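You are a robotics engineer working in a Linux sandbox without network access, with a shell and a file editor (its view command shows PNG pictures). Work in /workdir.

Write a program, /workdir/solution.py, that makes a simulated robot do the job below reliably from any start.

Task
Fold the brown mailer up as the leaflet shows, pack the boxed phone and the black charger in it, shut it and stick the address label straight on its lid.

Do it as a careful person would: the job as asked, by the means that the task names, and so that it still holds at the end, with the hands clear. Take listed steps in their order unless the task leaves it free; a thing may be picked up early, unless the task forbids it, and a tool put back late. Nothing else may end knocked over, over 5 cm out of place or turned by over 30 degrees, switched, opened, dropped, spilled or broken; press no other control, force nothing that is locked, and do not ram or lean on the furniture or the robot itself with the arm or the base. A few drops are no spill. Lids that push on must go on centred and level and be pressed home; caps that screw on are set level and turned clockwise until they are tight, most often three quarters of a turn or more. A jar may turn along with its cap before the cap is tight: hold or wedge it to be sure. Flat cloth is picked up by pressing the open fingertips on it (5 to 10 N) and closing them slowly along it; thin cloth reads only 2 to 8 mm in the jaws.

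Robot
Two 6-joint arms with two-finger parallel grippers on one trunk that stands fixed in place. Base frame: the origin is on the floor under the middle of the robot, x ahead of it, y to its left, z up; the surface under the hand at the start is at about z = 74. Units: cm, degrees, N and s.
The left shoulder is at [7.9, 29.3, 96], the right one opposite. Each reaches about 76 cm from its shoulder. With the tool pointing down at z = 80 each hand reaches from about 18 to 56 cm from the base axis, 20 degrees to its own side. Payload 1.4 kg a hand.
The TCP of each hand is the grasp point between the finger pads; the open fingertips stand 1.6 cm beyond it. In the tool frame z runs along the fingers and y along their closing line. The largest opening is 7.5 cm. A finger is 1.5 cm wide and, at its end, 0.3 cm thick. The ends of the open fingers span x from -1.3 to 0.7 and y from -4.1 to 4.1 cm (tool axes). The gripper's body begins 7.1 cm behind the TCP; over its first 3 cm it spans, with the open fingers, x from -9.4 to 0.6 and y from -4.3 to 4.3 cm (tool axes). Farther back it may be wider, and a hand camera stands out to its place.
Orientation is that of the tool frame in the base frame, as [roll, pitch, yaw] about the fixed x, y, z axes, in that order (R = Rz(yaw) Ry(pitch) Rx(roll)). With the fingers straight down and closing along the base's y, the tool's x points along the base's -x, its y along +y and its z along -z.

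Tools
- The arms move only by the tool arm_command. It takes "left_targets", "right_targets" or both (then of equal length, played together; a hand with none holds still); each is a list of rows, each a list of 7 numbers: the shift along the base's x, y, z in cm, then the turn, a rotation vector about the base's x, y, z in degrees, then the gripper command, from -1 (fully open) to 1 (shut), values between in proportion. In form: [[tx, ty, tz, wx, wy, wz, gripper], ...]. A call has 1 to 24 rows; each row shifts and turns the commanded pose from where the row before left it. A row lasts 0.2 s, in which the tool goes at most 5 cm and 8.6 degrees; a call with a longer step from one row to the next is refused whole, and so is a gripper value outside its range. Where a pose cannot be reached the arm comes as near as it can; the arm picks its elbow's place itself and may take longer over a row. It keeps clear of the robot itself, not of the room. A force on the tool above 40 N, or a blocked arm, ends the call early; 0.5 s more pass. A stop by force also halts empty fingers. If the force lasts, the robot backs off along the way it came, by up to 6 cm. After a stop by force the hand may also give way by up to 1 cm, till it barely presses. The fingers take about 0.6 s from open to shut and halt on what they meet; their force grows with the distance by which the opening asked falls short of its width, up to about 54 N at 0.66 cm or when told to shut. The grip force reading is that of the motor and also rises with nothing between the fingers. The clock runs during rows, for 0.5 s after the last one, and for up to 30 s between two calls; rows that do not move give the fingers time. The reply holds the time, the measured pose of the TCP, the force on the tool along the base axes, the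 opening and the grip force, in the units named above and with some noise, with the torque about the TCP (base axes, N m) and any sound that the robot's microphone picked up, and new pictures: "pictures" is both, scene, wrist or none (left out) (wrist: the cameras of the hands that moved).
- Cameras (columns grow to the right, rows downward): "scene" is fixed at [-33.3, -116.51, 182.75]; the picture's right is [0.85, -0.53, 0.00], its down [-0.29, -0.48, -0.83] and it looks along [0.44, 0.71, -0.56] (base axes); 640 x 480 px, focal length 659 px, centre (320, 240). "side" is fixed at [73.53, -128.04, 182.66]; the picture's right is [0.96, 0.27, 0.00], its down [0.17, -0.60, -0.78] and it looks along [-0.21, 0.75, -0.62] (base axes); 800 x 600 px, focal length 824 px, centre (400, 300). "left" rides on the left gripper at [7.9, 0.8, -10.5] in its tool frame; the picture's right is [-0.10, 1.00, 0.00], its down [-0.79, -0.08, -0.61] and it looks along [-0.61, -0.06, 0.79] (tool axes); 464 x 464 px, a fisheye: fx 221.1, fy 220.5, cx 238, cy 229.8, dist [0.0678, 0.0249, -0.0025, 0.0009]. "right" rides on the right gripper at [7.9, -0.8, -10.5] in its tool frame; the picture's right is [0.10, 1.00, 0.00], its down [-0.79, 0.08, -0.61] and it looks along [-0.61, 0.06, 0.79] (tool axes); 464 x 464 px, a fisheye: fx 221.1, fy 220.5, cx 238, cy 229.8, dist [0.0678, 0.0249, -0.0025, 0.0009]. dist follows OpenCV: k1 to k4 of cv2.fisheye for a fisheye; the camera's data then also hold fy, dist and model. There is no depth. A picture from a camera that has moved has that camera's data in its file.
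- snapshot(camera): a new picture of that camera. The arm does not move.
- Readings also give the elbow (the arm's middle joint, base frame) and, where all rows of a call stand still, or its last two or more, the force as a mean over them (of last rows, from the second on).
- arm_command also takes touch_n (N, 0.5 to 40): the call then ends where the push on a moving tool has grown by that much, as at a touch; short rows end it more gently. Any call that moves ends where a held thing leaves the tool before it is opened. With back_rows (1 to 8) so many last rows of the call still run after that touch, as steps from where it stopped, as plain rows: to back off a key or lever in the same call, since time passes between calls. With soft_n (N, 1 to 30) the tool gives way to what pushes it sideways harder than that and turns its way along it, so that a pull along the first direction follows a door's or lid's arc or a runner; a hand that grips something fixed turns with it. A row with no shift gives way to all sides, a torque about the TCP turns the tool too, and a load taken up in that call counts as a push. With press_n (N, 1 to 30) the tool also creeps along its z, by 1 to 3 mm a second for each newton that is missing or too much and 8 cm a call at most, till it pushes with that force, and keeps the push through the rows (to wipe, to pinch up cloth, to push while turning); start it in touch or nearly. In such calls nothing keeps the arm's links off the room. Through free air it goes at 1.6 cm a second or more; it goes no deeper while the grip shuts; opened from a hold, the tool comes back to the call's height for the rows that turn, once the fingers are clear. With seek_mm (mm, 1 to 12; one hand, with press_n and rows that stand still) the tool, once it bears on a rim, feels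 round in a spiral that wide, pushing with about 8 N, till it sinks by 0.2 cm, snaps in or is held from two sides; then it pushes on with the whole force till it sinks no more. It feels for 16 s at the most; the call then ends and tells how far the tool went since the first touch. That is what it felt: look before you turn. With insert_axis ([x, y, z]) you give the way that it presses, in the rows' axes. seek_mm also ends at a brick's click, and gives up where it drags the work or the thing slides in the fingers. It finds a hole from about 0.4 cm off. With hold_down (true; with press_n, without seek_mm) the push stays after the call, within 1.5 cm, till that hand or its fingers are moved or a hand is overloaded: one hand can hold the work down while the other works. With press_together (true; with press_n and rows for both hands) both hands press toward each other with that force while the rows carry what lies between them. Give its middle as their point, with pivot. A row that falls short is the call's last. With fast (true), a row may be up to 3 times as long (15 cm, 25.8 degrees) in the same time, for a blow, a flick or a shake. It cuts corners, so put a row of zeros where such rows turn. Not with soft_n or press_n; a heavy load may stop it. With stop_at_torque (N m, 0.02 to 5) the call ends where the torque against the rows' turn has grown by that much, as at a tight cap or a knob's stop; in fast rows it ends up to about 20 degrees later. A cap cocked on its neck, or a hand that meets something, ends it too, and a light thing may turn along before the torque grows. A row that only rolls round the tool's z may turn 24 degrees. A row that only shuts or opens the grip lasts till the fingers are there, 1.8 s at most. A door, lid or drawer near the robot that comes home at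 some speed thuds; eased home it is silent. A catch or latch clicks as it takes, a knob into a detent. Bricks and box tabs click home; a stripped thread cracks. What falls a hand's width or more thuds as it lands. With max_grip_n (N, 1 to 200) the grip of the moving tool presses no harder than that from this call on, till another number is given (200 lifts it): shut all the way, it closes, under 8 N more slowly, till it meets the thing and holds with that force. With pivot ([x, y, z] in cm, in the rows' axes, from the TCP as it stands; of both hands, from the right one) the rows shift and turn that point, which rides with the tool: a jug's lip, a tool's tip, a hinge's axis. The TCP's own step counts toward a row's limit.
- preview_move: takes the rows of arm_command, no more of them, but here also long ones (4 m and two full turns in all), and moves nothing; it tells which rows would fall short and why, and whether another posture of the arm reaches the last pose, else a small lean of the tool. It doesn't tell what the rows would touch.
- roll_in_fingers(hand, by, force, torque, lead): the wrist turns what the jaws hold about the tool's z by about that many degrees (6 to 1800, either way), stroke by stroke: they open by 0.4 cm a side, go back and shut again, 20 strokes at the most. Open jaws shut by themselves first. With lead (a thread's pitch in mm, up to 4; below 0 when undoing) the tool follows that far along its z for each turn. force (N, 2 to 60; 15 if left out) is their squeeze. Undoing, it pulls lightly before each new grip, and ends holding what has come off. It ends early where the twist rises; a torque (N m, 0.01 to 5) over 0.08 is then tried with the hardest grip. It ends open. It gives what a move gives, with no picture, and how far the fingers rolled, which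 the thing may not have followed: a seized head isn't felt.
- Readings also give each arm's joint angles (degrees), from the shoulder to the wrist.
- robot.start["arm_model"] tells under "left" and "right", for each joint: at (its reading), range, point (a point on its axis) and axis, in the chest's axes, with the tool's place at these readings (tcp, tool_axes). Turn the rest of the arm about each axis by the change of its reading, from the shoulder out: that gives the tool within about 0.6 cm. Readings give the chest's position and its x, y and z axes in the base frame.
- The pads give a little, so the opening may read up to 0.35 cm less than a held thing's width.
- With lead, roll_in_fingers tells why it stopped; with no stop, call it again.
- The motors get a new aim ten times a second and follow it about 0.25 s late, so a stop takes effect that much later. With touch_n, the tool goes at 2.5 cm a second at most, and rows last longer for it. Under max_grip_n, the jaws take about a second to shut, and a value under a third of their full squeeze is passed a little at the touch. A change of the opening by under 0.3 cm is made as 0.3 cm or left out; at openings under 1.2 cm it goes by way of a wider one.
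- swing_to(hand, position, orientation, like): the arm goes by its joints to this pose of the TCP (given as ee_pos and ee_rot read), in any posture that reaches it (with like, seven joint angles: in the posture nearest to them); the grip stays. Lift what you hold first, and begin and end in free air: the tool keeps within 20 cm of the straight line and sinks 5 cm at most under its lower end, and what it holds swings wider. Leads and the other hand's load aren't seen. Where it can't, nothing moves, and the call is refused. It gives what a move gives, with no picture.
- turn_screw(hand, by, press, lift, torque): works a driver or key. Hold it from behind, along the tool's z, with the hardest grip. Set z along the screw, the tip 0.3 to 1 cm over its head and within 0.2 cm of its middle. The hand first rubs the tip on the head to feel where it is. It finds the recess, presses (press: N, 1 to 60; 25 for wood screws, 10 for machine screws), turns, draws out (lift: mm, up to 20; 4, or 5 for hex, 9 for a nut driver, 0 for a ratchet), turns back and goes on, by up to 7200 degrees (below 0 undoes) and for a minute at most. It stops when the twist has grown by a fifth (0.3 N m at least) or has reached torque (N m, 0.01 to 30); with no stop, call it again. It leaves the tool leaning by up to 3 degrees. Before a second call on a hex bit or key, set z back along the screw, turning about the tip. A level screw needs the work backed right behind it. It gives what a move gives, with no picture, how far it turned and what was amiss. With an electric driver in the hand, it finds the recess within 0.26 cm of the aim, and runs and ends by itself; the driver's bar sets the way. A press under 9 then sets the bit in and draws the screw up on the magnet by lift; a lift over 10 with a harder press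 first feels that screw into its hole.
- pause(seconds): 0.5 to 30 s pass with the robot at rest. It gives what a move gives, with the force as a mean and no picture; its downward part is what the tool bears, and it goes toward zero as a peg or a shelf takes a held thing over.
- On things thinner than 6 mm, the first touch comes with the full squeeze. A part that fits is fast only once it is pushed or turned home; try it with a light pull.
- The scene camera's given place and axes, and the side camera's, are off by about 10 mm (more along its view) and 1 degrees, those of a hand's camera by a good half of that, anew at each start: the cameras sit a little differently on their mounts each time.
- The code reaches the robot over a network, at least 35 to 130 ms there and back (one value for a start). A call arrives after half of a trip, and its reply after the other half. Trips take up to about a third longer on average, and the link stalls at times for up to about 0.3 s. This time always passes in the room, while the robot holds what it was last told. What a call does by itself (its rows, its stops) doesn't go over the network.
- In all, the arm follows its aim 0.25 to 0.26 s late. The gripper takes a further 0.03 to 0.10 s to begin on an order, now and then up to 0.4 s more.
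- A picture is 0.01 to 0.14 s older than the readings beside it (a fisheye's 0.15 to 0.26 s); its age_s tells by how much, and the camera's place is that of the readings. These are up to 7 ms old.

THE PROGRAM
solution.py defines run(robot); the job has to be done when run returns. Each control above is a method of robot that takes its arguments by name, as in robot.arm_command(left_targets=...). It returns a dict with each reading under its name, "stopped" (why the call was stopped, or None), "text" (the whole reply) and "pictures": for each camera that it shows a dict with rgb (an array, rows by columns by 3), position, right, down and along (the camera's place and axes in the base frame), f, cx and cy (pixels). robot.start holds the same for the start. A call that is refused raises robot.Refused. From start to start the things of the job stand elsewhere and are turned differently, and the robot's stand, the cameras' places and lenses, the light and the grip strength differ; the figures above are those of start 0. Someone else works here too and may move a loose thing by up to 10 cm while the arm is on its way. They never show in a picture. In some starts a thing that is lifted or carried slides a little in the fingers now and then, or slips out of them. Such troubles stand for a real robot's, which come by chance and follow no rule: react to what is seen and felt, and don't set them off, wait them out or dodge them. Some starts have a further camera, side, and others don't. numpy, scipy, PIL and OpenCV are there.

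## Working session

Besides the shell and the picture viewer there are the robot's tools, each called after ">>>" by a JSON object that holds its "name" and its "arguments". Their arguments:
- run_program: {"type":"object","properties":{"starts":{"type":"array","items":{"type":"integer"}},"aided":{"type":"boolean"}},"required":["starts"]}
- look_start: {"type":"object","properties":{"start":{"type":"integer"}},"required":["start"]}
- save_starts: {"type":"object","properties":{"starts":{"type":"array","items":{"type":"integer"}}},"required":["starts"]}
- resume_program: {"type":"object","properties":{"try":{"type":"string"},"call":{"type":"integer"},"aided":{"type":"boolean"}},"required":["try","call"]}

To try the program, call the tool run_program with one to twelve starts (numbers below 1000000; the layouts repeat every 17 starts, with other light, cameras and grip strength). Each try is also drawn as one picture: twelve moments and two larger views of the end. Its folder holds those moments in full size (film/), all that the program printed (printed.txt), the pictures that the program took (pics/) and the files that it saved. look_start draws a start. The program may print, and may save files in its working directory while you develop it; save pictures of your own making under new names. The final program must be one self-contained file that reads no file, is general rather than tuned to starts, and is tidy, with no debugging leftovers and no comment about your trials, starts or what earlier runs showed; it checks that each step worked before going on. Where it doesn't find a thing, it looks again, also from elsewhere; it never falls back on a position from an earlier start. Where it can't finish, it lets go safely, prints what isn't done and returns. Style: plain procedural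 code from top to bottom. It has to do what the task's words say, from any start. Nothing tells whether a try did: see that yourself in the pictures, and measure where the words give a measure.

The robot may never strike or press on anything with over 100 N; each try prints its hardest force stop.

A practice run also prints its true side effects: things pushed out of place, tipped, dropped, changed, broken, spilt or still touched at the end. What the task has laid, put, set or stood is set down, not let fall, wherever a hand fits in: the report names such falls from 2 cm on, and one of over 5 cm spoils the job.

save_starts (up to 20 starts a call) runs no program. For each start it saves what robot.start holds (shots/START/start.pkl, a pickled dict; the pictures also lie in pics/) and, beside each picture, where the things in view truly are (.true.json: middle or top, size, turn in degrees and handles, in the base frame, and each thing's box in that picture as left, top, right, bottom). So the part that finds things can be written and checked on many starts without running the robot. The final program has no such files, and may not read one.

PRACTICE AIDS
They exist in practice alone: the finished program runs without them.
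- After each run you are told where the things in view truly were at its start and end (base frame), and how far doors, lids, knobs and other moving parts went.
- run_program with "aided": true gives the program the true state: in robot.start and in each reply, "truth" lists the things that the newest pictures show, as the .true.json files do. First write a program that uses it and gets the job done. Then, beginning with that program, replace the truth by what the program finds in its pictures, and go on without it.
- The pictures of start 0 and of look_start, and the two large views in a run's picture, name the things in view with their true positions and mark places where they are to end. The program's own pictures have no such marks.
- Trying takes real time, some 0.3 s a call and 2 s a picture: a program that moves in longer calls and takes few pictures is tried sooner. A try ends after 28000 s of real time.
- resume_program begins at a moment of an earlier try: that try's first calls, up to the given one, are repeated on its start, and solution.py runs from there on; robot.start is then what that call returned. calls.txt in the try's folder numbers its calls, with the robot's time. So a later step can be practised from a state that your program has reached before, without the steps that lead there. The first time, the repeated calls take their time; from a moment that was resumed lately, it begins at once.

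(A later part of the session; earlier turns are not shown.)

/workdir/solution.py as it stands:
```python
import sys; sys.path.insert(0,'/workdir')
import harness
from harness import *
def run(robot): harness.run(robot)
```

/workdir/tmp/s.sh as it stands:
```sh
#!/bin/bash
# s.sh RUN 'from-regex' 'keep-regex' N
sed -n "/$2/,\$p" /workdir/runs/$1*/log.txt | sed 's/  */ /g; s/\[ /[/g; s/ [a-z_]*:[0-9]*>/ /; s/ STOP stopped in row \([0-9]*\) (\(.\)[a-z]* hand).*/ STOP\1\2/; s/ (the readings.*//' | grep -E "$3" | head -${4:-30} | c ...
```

```bash
cd /workdir; for n in 102 103 104 105 106 107 108 109 111 112 118; do echo -n "$n: "; sed -n '/== 7 /,/== 11 /p' runs/112_start$n/log.txt | grep -E '^==|LOOK|rouble' | sed 's/^== \([0-9]*\).*/[\1]/; s/.*| T.*\(fw=[0-9]*\).*\(lfe=[-0-9]*\).*\(rfe=[-0-9]*\).*/\1(\2,\3)/; s/.*| T.*\(fw=[0-9]*\).*/\1/; s/Trouble.*/X/; s/[lr]fe=//g; s/fw=//' | tr '\n' ' '; echo; done; tmp/s.sh 112_start102 '== 7 ' . 24 | tail -12; tmp/s.sh 112_start118 '== 7 ' . 20 | tail -10
```

```text
102: [7] X 71 92(-38,-38) [8] 80(79,-38) 86(97,-38) [9] 84(97,93) [10] 84(97,93) X 81(97,87) 88(97,89) X 86(96,88) 
103: [7] X 70 70 93(-38,-38) [8] 80(84,-37) [9] 80(84,85) [10] 80(84,85) X 90(84,95) 91(84,90) [11] 
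104: [7] X 70 93(-38,-38) [8] 80(87,-38) [9] 84(87,93) [10] 84(87,93) 88(87,90) [11] 
105: [7] 92(-40,-40) [8] 81(80,-39) [9] 80(80,88) [10] 80(80,88) 92(80,90) X 86(80,91) X 92(80,89) X 88(80,90) 
106: [7] X 71 71 94(-40,-40) [8] 81(84,-40) [9] X 80(84,-39) X 80(84,-39) X 80(84,-39) X 80(84,-38) 
107: [7] 93(-39,-39) [8] 80(85,-39) [9] 81(85,93) [10] 81(85,93) 89(85,90) [11] 
108: [7] 93(-39,-39) [8] 81(84,-39) [9] 84(84,93) [10] 84(84,93) X 79(84,86) 91(84,89) X X X 
109: [7] 93(-40,-40) [8] 81(82,-40) [9] 77(82,85) [10] 77(82,85) 83(82,90) [11] 
111: [7] 93(-40,-40) [8] 81(84,-40) [9] 85(84,94) [10] 85(84,94) 88(84,90) [11] 
112: [7] 86(-16,-16) [8] 78(92,-16) [9] 81(92,92) [10] 81(92,92) 83(92,89) [11] 
118: [7] X 73 [8] 72 [9] 74(93,77) 74(93,77) 72(93,94) [10] 72(93,94) X 74(93,86) 73(93,94) X 74(93,87) 73(92,94) 
#163 push_front_wall:119 L[1.1 3.5 4.4] w6.41 g1 F[-7 1 2] 
#164 push_front_wall:119 L[1.4 3.5 3.8] w6.43 g2 F[-6 2 8] 
#165 push_front_wall:119 L[0.5 3.3 4. ] w6.12 g1 F[0 1 2] STOP1r
Trouble trying to fold the front wall: stopped in row 1 (right hand): the force on the tool passed its limit at 40 N
#166 let_go:52 L[0.5 3.3 4. ] w6.12 g0 F[0 0 3] 
#167 let_go:55 L[1.1 6.6 11.6] w6.12 g0 F[0 -1 -2] 
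#168 let_go:52 R[3.1 0.6 0.6] w0.00 g0 F[-1 -1 2] 
#169 let_go:55 R[2.4 3.7 7.9] w0.00 g0 F[3 2 0] 
#170 rise:43 L[1.7 6.7 13.1] w6.12 g0 F[0 0 0] R[2. 4.1 12.8] w0.00 g0 F[2 0 -2] 
#171 look:65 L[-3.2 17. 18.1] w0.00 g40 F[-1 0 -2] R[-2.3 17.4 18.3] w0.00 g0 F[1 1 0] 
 LOOK 39.3,1.0,-7 z0.1 m0.68 4s tip=11 fw=72 lbe=90 rbe=90 | T M(39.3,1.0,-7,t12) bw=18 fw=71 lbe=90 rbe=90
#174 press:63 R[2.9 0.6 4. ] w0.00 g0 F[0 0 1] 
#150 push_front_wall:119 L[-1.3 3.6 6. ] w6.93 g2 F[-8 1 1] 
#151 push_front_wall:119 L[-0.1 3.7 5.6] w6.66 g2 F[-7 3 1] 
#152 push_front_wall:119 L[1. 3.7 4.8] w6.38 g2 F[-6 0 2] 
#153 push_front_wall:119 L[1.5 3.7 4.2] w6.38 g2 F[-6 2 4] 
#154 push_front_wall:119 L[1.8 3.8 3.9] w6.40 g1 F[-8 2 10] 
#155 push_front_wall:119 L[0.8 3.6 4. ] w6.09 g1 F[0 0 3] STOP1r
Trouble trying to fold the front wall: stopped in row 1 (right hand): the force on the tool passed its limit at 40 N
#156 let_go:52 L[0.8 3.6 4.1] w6.11 g1 F[0 0 2] 
#157 let_go:55 L[1.7 6.7 11.6] w6.09 g0 F[1 -1 -1] 
#158 let_go:52 R[3.1 0.4 0.6] w0.00 g0 F[-1 0 0] 
```

```bash
cd /workdir; for n in 109 112; do echo "--- $n"; tmp/s.sh 112_start$n '== 11 ' 'hold_wall|raise_side:26[0-4]|roll_side|LOOK|STOP' 17 130 | sed 's/LOOK.*| T/T/; s/_side//' ; done; echo; tmp/s.sh 112_start106 '== 9 ' . 7; tmp/s.sh 112_start107 '== 22 ' 'LOOK' 4 250;  tmp/s.sh 112_start106 '== 1 ' 'LOOK|pick|rouble' 12 150
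```

```text
--- 109
#296 hold_wall:238 R[-1.4 9.1 11.1] w3.99 g0 F[1 0 1] 
#297 hold_wall:239 R[-1.4 9.2 3.8] w3.99 g0 F[0 0 0] 
#298 hold_wall:240 R[-1.6 9.3 3.6] w0.87 g51 F[-2 -1 2] 
#299 hold_wall:241 R[-1.6 9.3 3.5] w0.87 g51 F[-2 0 6] 
#301 raise:260 L[-1.4 24.5 13.6] w0.00 g37 F[-1 0 0] STOP6l
#302 raise:260 L[-1.2 24.4 8.6] w0.00 g38 F[0 0 1] 
#303 raise:261 L[-1.7 20.3 7.9] w0.00 g39 F[1 2 1] 
#304 raise:262 L[-1.9 17.3 8. ] w0.00 g38 F[1 2 0] R[-1.4 8.7 3.8] w0.84 g51 F[0 -2 5] 
#305 raise:264 L[-1.4 14.6 8.2] w6.00 g0 F[2 2 1] 
#306 roll:280 L[-2.1 7.8 4.6] w6.12 g1 F[2 1 0] 
#307 roll:283 L[-1.6 8.4 2.4] w3.88 g1 F[-2 0 3] 
#308 roll:286 L[-1.4 9.5 1.8] w0.87 g46 F[1 0 2] 
#309 roll:288 L[-1.5 9.4 1.8] w1.29 g1 F[2 0 0] 
#310 roll:289 L[-1.5 9.5 1.8] w0.91 g8 F[2 -1 0] 
#311 roll:292 L[-1.6 9.5 1.7] w0.91 g8 F[1 0 7] 
#312 roll:292 L[-1.7 9.6 1.2] w0.91 g8 F[1 2 10] 
#313 roll:286 L[-2.2 8.8 0.8] w2.81 g0 F[-1 1 1] 
--- 112
#266 hold_wall:238 R[-1.4 9.5 10.7] w4.00 g0 F[0 -1 1] 
#267 hold_wall:239 R[-1.3 9.4 3.8] w4.00 g0 F[-1 0 2] 
#268 hold_wall:240 R[-1.4 9.5 3.7] w0.85 g57 F[0 0 1] 
#269 hold_wall:241 R[-1.4 9.5 3.7] w0.85 g58 F[-1 -2 6] 
#271 raise:260 L[-1.3 24.4 8.4] w0.00 g43 F[0 0 1] 
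#272 raise:261 L[-1.6 20.9 7.8] w0.00 g43 F[2 3 1] 
#273 raise:262 L[-1.6 17.6 8.2] w0.00 g43 F[0 0 0] R[-1. 9.1 3.7] w0.85 g57 F[0 -2 6] 
#274 raise:264 L[-1.4 14.9 8.2] w5.99 g0 F[0 2 1] 
#275 roll:280 L[-1.9 8. 4.7] w6.10 g0 F[0 1 1] 
#276 roll:283 L[-1.3 8.3 2.5] w3.92 g1 F[-2 2 2] 
#277 roll:286 L[-1.2 9.5 2. ] w0.85 g57 F[1 0 5] 
#278 roll:288 L[-1.3 9.5 2. ] w1.26 g0 F[1 0 1] 
#279 roll:289 L[-1.3 9.6 2. ] w0.89 g32 F[0 0 1] 
#280 roll:292 L[-1.5 9.5 1.8] w0.89 g33 F[0 0 7] 
#281 roll:292 L[-1.6 9.5 1.6] w0.89 g33 F[0 2 12] 
#282 roll:286 L[-2.1 9.1 0.8] w2.77 g0 F[0 -1 0] 
#283 roll:286 L[-1.8 9.7 1. ] w0.85 g48 F[2 -1 0] 

== 9 fold the right front ear @286
#287 press:63 L[-0. 12.7 3.1] w0.00 g42 F[1 1 1] 
#288 press:64 L[-0.5 12.9 0.3] w0.00 g42 F[0 1 14] 
#289 fold_front_ear:185 R[-6.2 9. 5.9] w7.49 g0 F[0 0 0] STOP11r
Trouble trying to fold the right front ear: stopped in row 11 (right hand): the force on the tool passed its limit at 40 N
#290 let_go:52 R[-6.2 9. 5.9] w7.49 g0 F[0 0 0] 
#291 let_go:55 R[-7.2 9.1 14.6] w7.49 g0 F[1 0 -2] 
 LOOK label 0.95 [-0.16 -1.18 0.3 ] [-0.3 -0.1 0.2] | T M(42.9,1.8,-40,t0) lid=None L[42.2, 1.1, 80.6] rel[-0.1 -1. ] yaw0 t3 z[80.4, 80.8] fd[41.1, 39.7, 77.7]
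 LOOK 43.9,2.0,-39 z0.0 m0.66 1s bk=92 flap=85 fw=91 lbe=90 lfe=90 ll=98 lr=82 lw=90 lw=96 lid=86 rbe=90 rfe=90 rl=98 rr=82 rw=90 rw=96 | T M(42.9,1.8,-40,t0) lid=None L[42.2, 1.1, 80.6] rel[-0.1 -1. ] yaw0 t3 z[80.4, 80.8] fd[41.1, 39.7, 77.7]
 LOOK label 0.92 [-0.11 -1.18 -0.09] [0.3 -2.8 0.7] | T M(42.9,1.8,-40,t0) lid=None L[42.1, 1.0, 80.6] rel[-0.1 -1.1] yaw0 t3 z[80.4, 80.8] fd[41.1, 39.7, 77.7]
 LOOK 43.9,2.0,-39 z0.0 m0.64 1s bk=92 flap=85 fw=91 lbe=90 lfe=90 ll=98 lr=82 lw=90 lw=96 lid=86 rbe=90 rfe=90 rl=98 rr=82 rw=90 rw=96 | T M(42.9,1.8,-40,t0) lid=None L[42.1, 1.0, 80.6] rel[-0.1 -1.1] yaw0 t3 z[80.4, 80.8] fd[41.1, 39.7, 77.7]
 LOOK find charger 0.71 [34.6 -19.4] 0 | T [34.3, -19.4, 75.0] 178.0 0
#54 pick:126 R[17.4 24.5 12. ] w7.49 g0 F[0 0 2] 
 LOOK find charger 0.82 [34.5 -19.4] -1 | T [34.3, -19.4, 75.0] 178.0 0
#56 pick:135 R[18.3 24.3 4.7] w7.49 g0 F[0 0 2] 
#57 pick:136 R[18.8 24.6 0.6] w7.49 g0 F[-1 0 1] 
#58 pick:137 R[18.7 24.7 0.5] w0.00 g42 F[-1 0 1] 
#59 pick:139 R[18.2 24.9 2.8] w0.00 g41 F[0 0 -1] 
Trouble trying to make room: the charger is not in the fingers
 LOOK find charger 0.02 [61.7 50.7] 52 | T [37.0, -27.6, 75.0] 173.0 0
 LOOK find charger 0.47 [37.2 -27.7] -8 | T [37.0, -27.6, 75.0] 173.0 0
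 LOOK find phone 0.83 [53.7 -16.6] -7 | T [54.1, -16.9, 74.8] 173.0 0
 LOOK 24.9,9.8,-19 z0.0 m0.71 0s | T M(25.9,9.7,-20,t0) 
```

```bash
cd /workdir && ls && wc -l src/*.py && cat harness.py && cat build.py
```

```text
__pycache__
build.py
dev.py
dry.py
harness.py
kin.py
lib.py
pics
resume_from
runs
shots
solution.py
src
start0
steps.py
tmp
   69 src/p1_math.py
  197 src/p2_arm.py
  274 src/p3_see.py
   91 src/p3b_find.py
  123 src/p4_calib.py
  112 src/p5_survey.py
  238 src/p6_handle.py
  317 src/p7_fold.py
  156 src/p8_pack.py
  175 src/p8b_label.py
   91 src/p9_main.py
 1843 total
# dev only: recorder + checkpoints around the program in src/
import sys,os,pickle,glob,traceback,importlib,time,json
sys.path[:0]=['/workdir/src','/workdir']
import numpy as np
np.set_printoptions(precision=2,suppress=True,linewidth=220,legacy='1.25')
import p9_main as M, p4_calib, p2_arm
from p9_main import *
MODS=[m for k,m in sys.modules.items() if re.match(r'p\d\w?_',k)]
def patch(name,f):
    for m in MODS:
        if hasattr(m,name): setattr(m,name,f)
D=SimpleNamespace(n=0,truth={},step='',cam='side',film=False,views=0,split=None,also=None)
def log(*a):
    with open('log.txt','a') as f: print(*a,file=f)
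def ab(n): return {'base':'tip','back':'bk','front':'fw','lid':'lid','flap':'flap'}.get(n) or ''.join(w[0] for w in n.replace('brown mailer ','').split())
def tstate(all=False):
    out={ab(k):round(t['now']) for k,t in D.truth.items() if 'now' in t and (all or abs(t['now'])>3)}
    m=D.truth.get('brown mailer'); s=f"M({m['centre'][0]},{m['centre'][1]},{m['yaw']+90:.0f},t{m['tilt']})" if m else ''
    if 'label' in D.step:
        l=D.truth.get('address label'); f=D.truth.get('label feeder',{}); a=m['yaw']+90
        rel=(vec(*l['centre'])-m['centre'])@rot_z(a)
        return s+f" lid={out.get('lid')} L{l['centre']} rel{rel[:2].round(1)} yaw{wrapped(l['yaw']+90-a):.0f} t{l['tilt']} z{l['foot_top_z']} fd{f.get('centre')}"
    return s+' '+' '.join(f'{k}={v}' for k,v in sorted(out.items()))
def where():
    fr=[x for x in traceback.extract_stack() if '/src/p' in x.filename and x.name not in('move','play','carry_out','go','grip','travel','photograph','<listcomp>','<dictcomp>','<genexpr>')]
    return '>'.join(f'{x.name}:{x.lineno}' for x in fr[-2:])
BIG=('robot','views','reading','sightings','wood','mat','zone','free','arm','mount','places')
class Rec:
    def __init__(f,robot): f.r=robot; f.start=robot.start; f.Refused=robot.Refused; f.take(robot.start,0)
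    def take(f,r,n=1):
        D.n+=n
        for t in r.get('truth') or []: D.truth[t['name']]=t
        return r
    def small(f):
        with open('small.pkl','ab') as g: pickle.dump((D.n,{k:v for k,v in vars(S).items() if k not in BIG},tstate()),g)
    def snapshot(f,camera):
        r=f.take(f.r.snapshot(camera=camera)); return r
    def pause(f,**k): return f.take(f.r.pause(**k))
    def preview_move(f,**k): D.n+=1; return f.r.preview_move(**k)
    def arm_command(f,**k):
        keys=[x for x in k if x.endswith('_targets')]; n=len(k[keys[0]])
        if D.film and D.split and where().endswith(tuple(D.split[1:])) and n>D.split[0]:
            for i in range(0,n,D.split[0]):
                r=f.arm_command(**{**k,**{x:k[x][i:i+D.split[0]] for x in keys}})
                if r['stopped']: break
            return r
        f.small()
        with open('rows.pkl','ab') as g: pickle.dump((D.n+1,k),g)
        film=D.film and not where().startswith(D.skip); r=f.take(f.r.arm_command(**k)); S.reading=r; out=[]
        for h in HANDS:
            if h+'_targets' in k or film:
                t=fingertip(h) if hasattr(S,'mailer') else vec(0,0,0)
                out.append(f"{h[0].upper()}{t.round(1)} w{r[h+'_gripper_width']:.2f} g{r[h+'_grip_force']:.0f} F{np.round(r[h+'_contact_force']).astype(int)}".replace('  ',' '))
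        short=[v for x,v in r.items() if 'out of reach' in x]; n=D.n
        if film: f.take(f.r.snapshot(camera=D.cam))
        if film and D.also: f.take(f.r.snapshot(camera=D.also))
        log(f'#{n}',where(),*out,r.get('heard') or '',('STOP '+r['stopped'][:90]) if r['stopped'] else '',('SHORT '+short[0]) if short else '',tstate() if film else '')
        return r
class Strict(Exception): pass
def checkpoint(index):
    D.marks[index]=(D.n,S.reading['time'],pickle.dumps(({k:v for k,v in vars(S).items() if k not in('robot','reading','views')},D.truth)))
    pickle.dump(D.marks,open('marks.pkl','wb'))
def run(robot,until=None,film=(),extra=None,resume=None,skip=('look','zzz'),keep=True,split=None,pre=None,at=None,lead=None,start=None):
    D.split=split; rec=Rec(robot); first=0; D.marks={}; D.skip=tuple(skip)
    D.cam='side' if robot.start['time']>0 or 'side' in robot.start['pictures'] else 'scene'
    if robot.start['time']>0:
        t=robot.start['time']; cands=[]
        for p in sorted(glob.glob(f'/workdir/runs/{resume}*/marks.pkl')):
            marks=pickle.load(open(p,'rb')); cands+=[(abs(v[1]-t),k,marks) for k,v in marks.items()]
        e,first,marks=min(cands,key=lambda c:c[:2]); D.marks={k:v for k,v in marks.items() if k<first}
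        if at:
            first=max(k for k,v in marks.items() if v[0]<=at); D.marks={k:v for k,v in marks.items() if k<=first}
        D.n=marks[first][0]; state,D.truth=pickle.loads(marks[first][2]); S.carried=None; S.locked=set(); vars(S).update(state); S.robot,S.reading=rec,robot.start
        if at:
            D.n=at; small={}; n=0; g=os.path.exists(os.path.dirname(p)+'/small.pkl') and open(os.path.dirname(p)+'/small.pkl','rb')
            while g:
                n,small,_=pickle.load(g)
                if n>=at: break
            vars(S).update(small); log('at',n); first=first+1 if start is None else start
        D.cam=getattr(S,'devcam','side'); log('resumed',first,round(e,2))
    else: set_up(rec); S.devcam=D.cam
    if pre: pre()
    if getattr(D,'strict',True) and robot.start['time']>0: patch('back_off',lambda:(_ for _ in ()).throw(Strict('strict')))
    real_photo=p4_calib.photograph
    def photo(hand):
        snap=rec.snapshot; got={}
        def spy(camera): r=snap(camera); got.update(r['pictures'][camera]); return r
        rec.snapshot=spy; v=real_photo(hand); rec.snapshot=snap; v.n=D.n
        if keep:
            with open('views.pkl','ab') as f: pickle.dump((D.n,D.step,where(),hand,got,{k:x for k,x in S.reading.items() if k not in('pictures','text','truth','arm_model')},dict(S.error),getattr(S,'mailer',None),dict(D.truth)),f)
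        return v
    patch('photograph',photo)
    if hasattr(M,'look'):
        real_look=M.look
        def look(*a,**k):
            t0=time.process_time(); r=real_look(*a,**k); m=S.mailer
            log(f"   LOOK {m.origin[0]:.1f},{m.origin[1]:.1f},{heading(m.axes):.0f} z{m.origin[2]-74:.1f} m{getattr(m,'match',0):.2f} {time.process_time()-t0:.0f}s",' '.join(f'{ab(k)}={v:.0f}' for k,v in sorted(m.folds.items()) if abs(v)>3),'| T',tstate()); return r
        patch('look',look)
    real_see=M.see_label
    def see(*a):
        l=real_see(*a); log('   LOOK label',*((round(l.match,2),(l.origin-S.lid.origin)@S.lid.axes,rotvec(S.lid.axes.T@l.axes).round(1)) if l else ['none']),'| T',tstate()); return l
    patch('see_label',see)
    real_find=M.find
    def find(name,view):
        t=real_find(name,view); T=D.truth.get({'phone':'boxed phone','charger':'black charger','label':'address label'}[name],{})
        if D.step!='find the things': log('   LOOK find',name,round(t.score,2),t.origin[:2].round(1),round(heading(t.axes)),'| T',T.get('centre'),T.get('yaw'),T.get('tilt'))
        return t
    patch('find',find)
    real_plan=M.plan_room
    def plan():
        real_plan()
        for name,t in S.things.items():
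            T=D.truth.get({'phone':'boxed phone','charger':'black charger','label':'address label'}[name],{}); log('   NOTE',name,round(getattr(t,'score',-1),2),t.origin[:2].round(1),round(heading(t.axes)),'| T',T.get('centre'),T.get('yaw'))
        log('   NOTE mailer',S.mailer.origin[:2].round(1),round(heading(S.mailer.axes)),len(S.sightings),S.first,'place',S.place.origin[:2],S.side_place.origin[:2],'| T',tstate())
    patch('plan_room',plan)
    M.print=lambda *a:(print(*a),log(*a))
    try:
        pickle.dump(D.marks,open('marks.pkl','wb'))
        if lead: D.film=bool(film); lead()
        for index,(name,act,check) in list(enumerate(M.STEPS))[first:]:
            S.reading=rec.take(robot.pause(seconds=.5))
            D.step=name; checkpoint(index)
            if until is not None and index>until: break
            D.film=index in film; log(f'== {index} {name} @{D.n}'); t0=time.process_time(); ok=M.carry_out(name,act,check); log(f'   done cpu {time.process_time()-t0:.0f}s',tstate())
            if not ok: raise Trouble('failed four times')
        if extra: D.film=False; extra()
    except (Trouble,Strict,robot.Refused) as e:
        print('TROUBLE',D.step,e); log('TROUBLE',e,'|'.join(f'{x.name}:{x.lineno}' for x in traceback.extract_tb(e.__traceback__)))
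    print('end',D.step,tstate())
# joins src/p*.py into one file
import re,sys,glob
parts=sorted(glob.glob('/workdir/src/p*.py'),key=lambda p:re.sub(r'p(\d)_',r'p\1a_',p))
text='\n\n'.join(re.sub(r'^from p\d\w* import \*\n+','',open(p).read(),flags=re.M) for p in parts)
open(sys.argv[1] if len(sys.argv)>1 else '/workdir/solution.py','w').write(text)
print(len(text.splitlines()),'lines')
```

```bash
cd /workdir && cat src/p1_math.py src/p2_arm.py
```

```text
import re
from functools import partial
from itertools import product
from types import SimpleNamespace

import cv2
import numpy as np

HANDS = ('left', 'right')
SIDE = {'left': 1, 'right': -1}
OTHER = {'left': 'right', 'right': 'left'}
TABLE = 74.0
UP = np.array([0., 0., 1.])

S = SimpleNamespace()


# ---------------------------------------------------------------- rotations

def vec(*values):
    return np.array(values, float)


def unit(v):
    return v / (np.linalg.norm(v, axis=-1, keepdims=True) + 1e-12)


def cos_sin(degrees):
    return np.cos(np.radians(degrees)), np.sin(np.radians(degrees))


def rot(w):
    """The matrix of a rotation vector in degrees."""
    return cv2.Rodrigues(np.radians(np.asarray(w, float)))[0]


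def rotvec(R):
    return np.degrees(cv2.Rodrigues(np.ascontiguousarray(R))[0].ravel())


def rot_x(a):
    return rot((a, 0, 0))


def rot_y(a):
    return rot((0, a, 0))


def rot_z(a):
    return rot((0, 0, a))


def heading(R):
    return float(np.degrees(np.arctan2(R[1, 0], R[0, 0])))


def wrapped(angle, period=360):
    return (angle + period / 2) % period - period / 2


def tool_axes(along, camera_side):
    """The tool's frame from the way its fingers point and the side its camera is on."""
    z = unit(vec(*along))
    x = unit(vec(*camera_side) - z * (z @ camera_side))
    return np.array([x, np.cross(z, x), z]).T


class Trouble(Exception):
    """A step did not go as planned."""
from p1_math import *


# ---------------------------------------------------------------- the arms

JOINTS = [0, 1, 3, 4, 5, 6]
STIFFNESS = vec(72, 70, 80, 12, 10.5, 10.5)  # N m per radian
TIP = 1.6
OPEN = 7.5
STAND = vec(15.1, 86)  # the front and the top of the robot's stand
GRIPPER = np.array([(x, side * y, z, radius) for side in (1, -1) for x, y, z, radius in (
    (0.3, 4.1, -0.4, 1.7), (9.1, 0, -12.5, 1.9), (-7.6, 3.3, -7, 4.1), (-0.5, 5.1, -6, 2.5), (-3.4, 0, -13.4, 3.5),
    (-2.8, 0, -17.9, 4), (-8, 0, -11.8, 2.4))])  # the balls that the robot keeps off itself, in the tool's frame


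def set_up(robot):
    start = robot.start
    S.robot, S.reading, S.heard, S.holder, S.carried, S.locked = robot, start, '', None, None, set()
    S.arm, S.error, S.command, S.things, S.astray = {}, {}, {}, {}, dict.fromkeys(HANDS, False)
    for hand in HANDS:
        model, chest = start['arm_model'][hand], vec(*start['chest position'])
        u, _, vt = np.linalg.svd(np.array(model['tool_axes']).T)
        S.arm[hand] = SimpleNamespace(
            zero=np.array(model['at'])[JOINTS], limits=(np.array(model['range'])[JOINTS] + (1, -1)).T,
            points=np.array(model['point'])[JOINTS] + chest, axes=unit(np.array(model['axis'])[JOINTS]),
            tcp=chest + model['tcp'], R=u @ vt)
        S.error[hand] = np.zeros(15)  # joint offsets, shift of the shoulder, shift and turn of the camera
        S.command[hand] = (*read_pose(hand), read_opening(hand))


def read_pose(hand):
    roll, pitch, yaw = S.reading[hand + '_ee_rot']
    return vec(*S.reading[hand + '_ee_pos']), rot_z(yaw) @ rot_y(pitch) @ rot_x(roll)


def read_joints(hand):
    return np.array(S.reading[hand + '_joint angles'], float)[JOINTS]


def read_opening(hand):
    return float(np.clip(S.reading[hand + '_gripper_width'], 0, OPEN))


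def forward(hand, q):
    """TCP, tool frame, joint places and joint axes at these joint angles."""
    arm = S.arm[hand]
    R, t, points, axes = np.eye(3), np.zeros(3), [], []
    for point, axis, angle in zip(arm.points, arm.axes, q - arm.zero):
        points.append(R @ point + t)
        axes.append(R @ axis)
        R = R @ rot(axis * angle)
        t = points[-1] - R @ point
    return R @ arm.tcp + t, R @ arm.R, np.array(points), np.array(axes)


def inverse(hand, point, R, lever):
    """The joint readings that truly put the end of a lever in the tool's frame on a point. Where the
    joints cannot give the frame R as well, the tool leans. Also returns the misses in cm and degrees."""
    arm, offset, point = S.arm[hand], S.error[hand][:6], point - S.error[hand][6:9]
    q = arm.zero.copy()
    for weight in [15] * 20 + [3] * 15 + [1.5] * 10:
        tcp, frame, points, axes = forward(hand, q + offset)
        end, twist = tcp + frame @ lever, rotvec(R @ frame.T)
        miss = np.r_[point - end, weight * np.radians(twist)]
        if np.linalg.norm(miss) < 0.01:
            break
        J = np.r_[np.cross(axes, end - points).T, weight * axes.T]
        J[:, np.where(J.T @ miss > 0, q >= arm.limits[1], q <= arm.limits[0])] = 0
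        step = np.degrees(np.linalg.solve(J.T @ J + 0.3 * np.eye(6), J.T @ miss))
        q = np.clip(q + step * 25 / max(25, abs(step).max()), *arm.limits)
    return q, np.linalg.norm(miss[:3]), np.linalg.norm(twist)


def corrected(hand, q, p, R, error):
    """Where the tool truly is when it is read at (p, R)."""
    read, true = forward(hand, q), forward(hand, q + error[:6])
    return p + true[0] - read[0] + error[6:9], true[1] @ read[1].T @ R


def true_pose(hand):
    return corrected(hand, read_joints(hand), *read_pose(hand), S.error[hand])


def goal(hand, point, R, opening=0., finger=0., force=None, give=22):
    """The command that puts a fingertip (finger = 1 or -1 along the tool's y, 0 for between the two)
    on a point, the tool leaning by up to `give` degrees if it must. The soft joints are wound up
    beyond that pose so that the tip pushes with `force`."""
    q, miss, lean = inverse(hand, point, R, vec(0, finger * opening / 2, TIP))
    if miss > 0.5 or lean > give:
        raise Trouble(f'the {hand} hand cannot reach {np.round(point)}')
    if force is not None:
        _, _, points, axes = forward(hand, q + S.error[hand][:6])
        torque = np.cross(axes, point - points) @ force / 100
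        q = np.clip(q + np.degrees(torque / STIFFNESS), *S.arm[hand].limits)
    return *forward(hand, q)[:2], opening


def shifted(command, shift, opening=None):
    return command[0] + shift, command[1], command[2] if opening is None else opening


def turned(command, pivot, turn):
    return pivot + rot(turn) @ (command[0] - pivot), rot(turn) @ command[1], command[2]


def stand_gap(command):
    """How far the gripper keeps from the robot's own stand."""
    centres = command[0] + GRIPPER[:, :3] @ command[1].T
    beyond = centres[:, ::2] - STAND
    return (np.linalg.norm(np.maximum(beyond, 0), axis=1) + np.minimum(beyond.max(1), 0) - GRIPPER[:, 3]).min()


def off_the_stand(command):
    for _ in range(20):
        if stand_gap(command) < 0.6:
            command = turned(command, command[0] + command[1][:, 2] * TIP, (0, 2, 0))
    return command


def toward(start, end, distance, angle):
    """The command that leaves `start` for `end` by at most so many cm and degrees."""
    shift, twist = end[0] - start[0], rotvec(end[1] @ start[1].T)
    shift = unit(shift) * min(distance, np.linalg.norm(shift))
    twist = unit(twist) * min(angle, np.linalg.norm(twist))
    return start[0] + shift, rot(twist) @ start[1], end[2]


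def apart(a, b):
    return vec(np.linalg.norm(b[0] - a[0]), np.linalg.norm(rotvec(b[1] @ a[1].T)))


def rows_along(start, way, speed, turn):
    """Commands at most `speed` cm and `turn` degrees apart that lead through a list of commands."""
    rows = []
    for a, b in zip([start] + way, way):
        count = max(1, int(np.ceil(max(apart(a, b) / (speed, turn)))))
        rows += [off_the_stand(toward(a, b, *apart(a, b) * k / count)) for k in range(1, count + 1)]
    return rows


def play(ways, options):
    """Sends one call's rows, keeps track of the commanded poses and returns how many rows ran."""
    sent, targets = {hand: [S.command[hand]] for hand in ways}, {}
    for hand, rows in sent.items():
        for wanted in ways[hand]:
            rows.append(toward(rows[-1], wanted, 4.95, 8.55))
        targets[hand + '_targets'] = [
            [*map(float, b[0] - a[0]), *map(float, rotvec(b[1] @ a[1].T)), float(1 - 2 * b[2] / OPEN)]
            for a, b in zip(rows, rows[1:])]
    S.reading = S.robot.arm_command(**targets, **options)
    S.heard += S.reading.get('heard') or ''
    stopped = S.reading['stopped']
    short = {key.split()[0]: text for key, text in S.reading.items() if 'out of reach' in key}
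    ended = re.search(r'row (\d+)', stopped or ''.join(short.values()))
    for hand, rows in sent.items():
        ran = min(int(ended[1]), len(rows) - 1) if ended else len(rows) - 1
        lack = re.search(r'short by ([\d.]+) cm and ([\d.]+)', short.get(hand, ''))
        S.command[hand] = toward(rows[ran], rows[ran - 1], float(lack[1]), float(lack[2]))[:2] + rows[ran][2:] if lack else rows[ran]
        S.astray[hand] |= hand in short
    for hand in HANDS if stopped else ():
        S.command[hand], S.astray[hand] = (*read_pose(hand), S.command[hand][2]), True
    if stopped and 'left the tool' not in stopped:
        raise Trouble(stopped)
    return ran


def move(ways, speed=3., turn=8., rest=0, **options):
    """Leads each hand through its list of commands; `rest` rows at the end stand still."""
    ways = {hand: rows_along(S.command[hand], way, speed, turn) for hand, way in ways.items()}
    count = max(map(len, ways.values())) + rest
    ways = {hand: way + way[-1:] * (count - len(way)) for hand, way in ways.items()}
    done = 0
    while done < count:
        done += play({hand: way[done:done + 24] for hand, way in ways.items()}, options)
    for hand, way in ways.items():
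        if S.astray[hand] and not S.reading['stopped'] and apart(S.command[hand], way[-1])[0] > 3:
            raise Trouble(f'the {hand} hand did not get to its place')


def travel(ways, **options):
    """A quick move that ends in free air, where what the hand sags is made up for from then on."""
    move(ways, speed=4.8, turn=8.2, rest=2, **options)
    for hand in ways:
        command, reading = S.command[hand], (*read_pose(hand), S.command[hand][2])
        lag = apart(command, reading)
        if lag[0] > 3 and not S.astray[hand]:
            raise Trouble(f'the {hand} hand is held up')
        S.command[hand] = toward(command, reading, *lag * (1 if S.astray[hand] else 0.3))
        S.astray[hand] = False


def go(hand, *way, **options):
    move({hand: list(way)}, **options)


def grip(hand, opening, **options):
    go(hand, shifted(S.command[hand], 0, opening), rest=3, **options)
```

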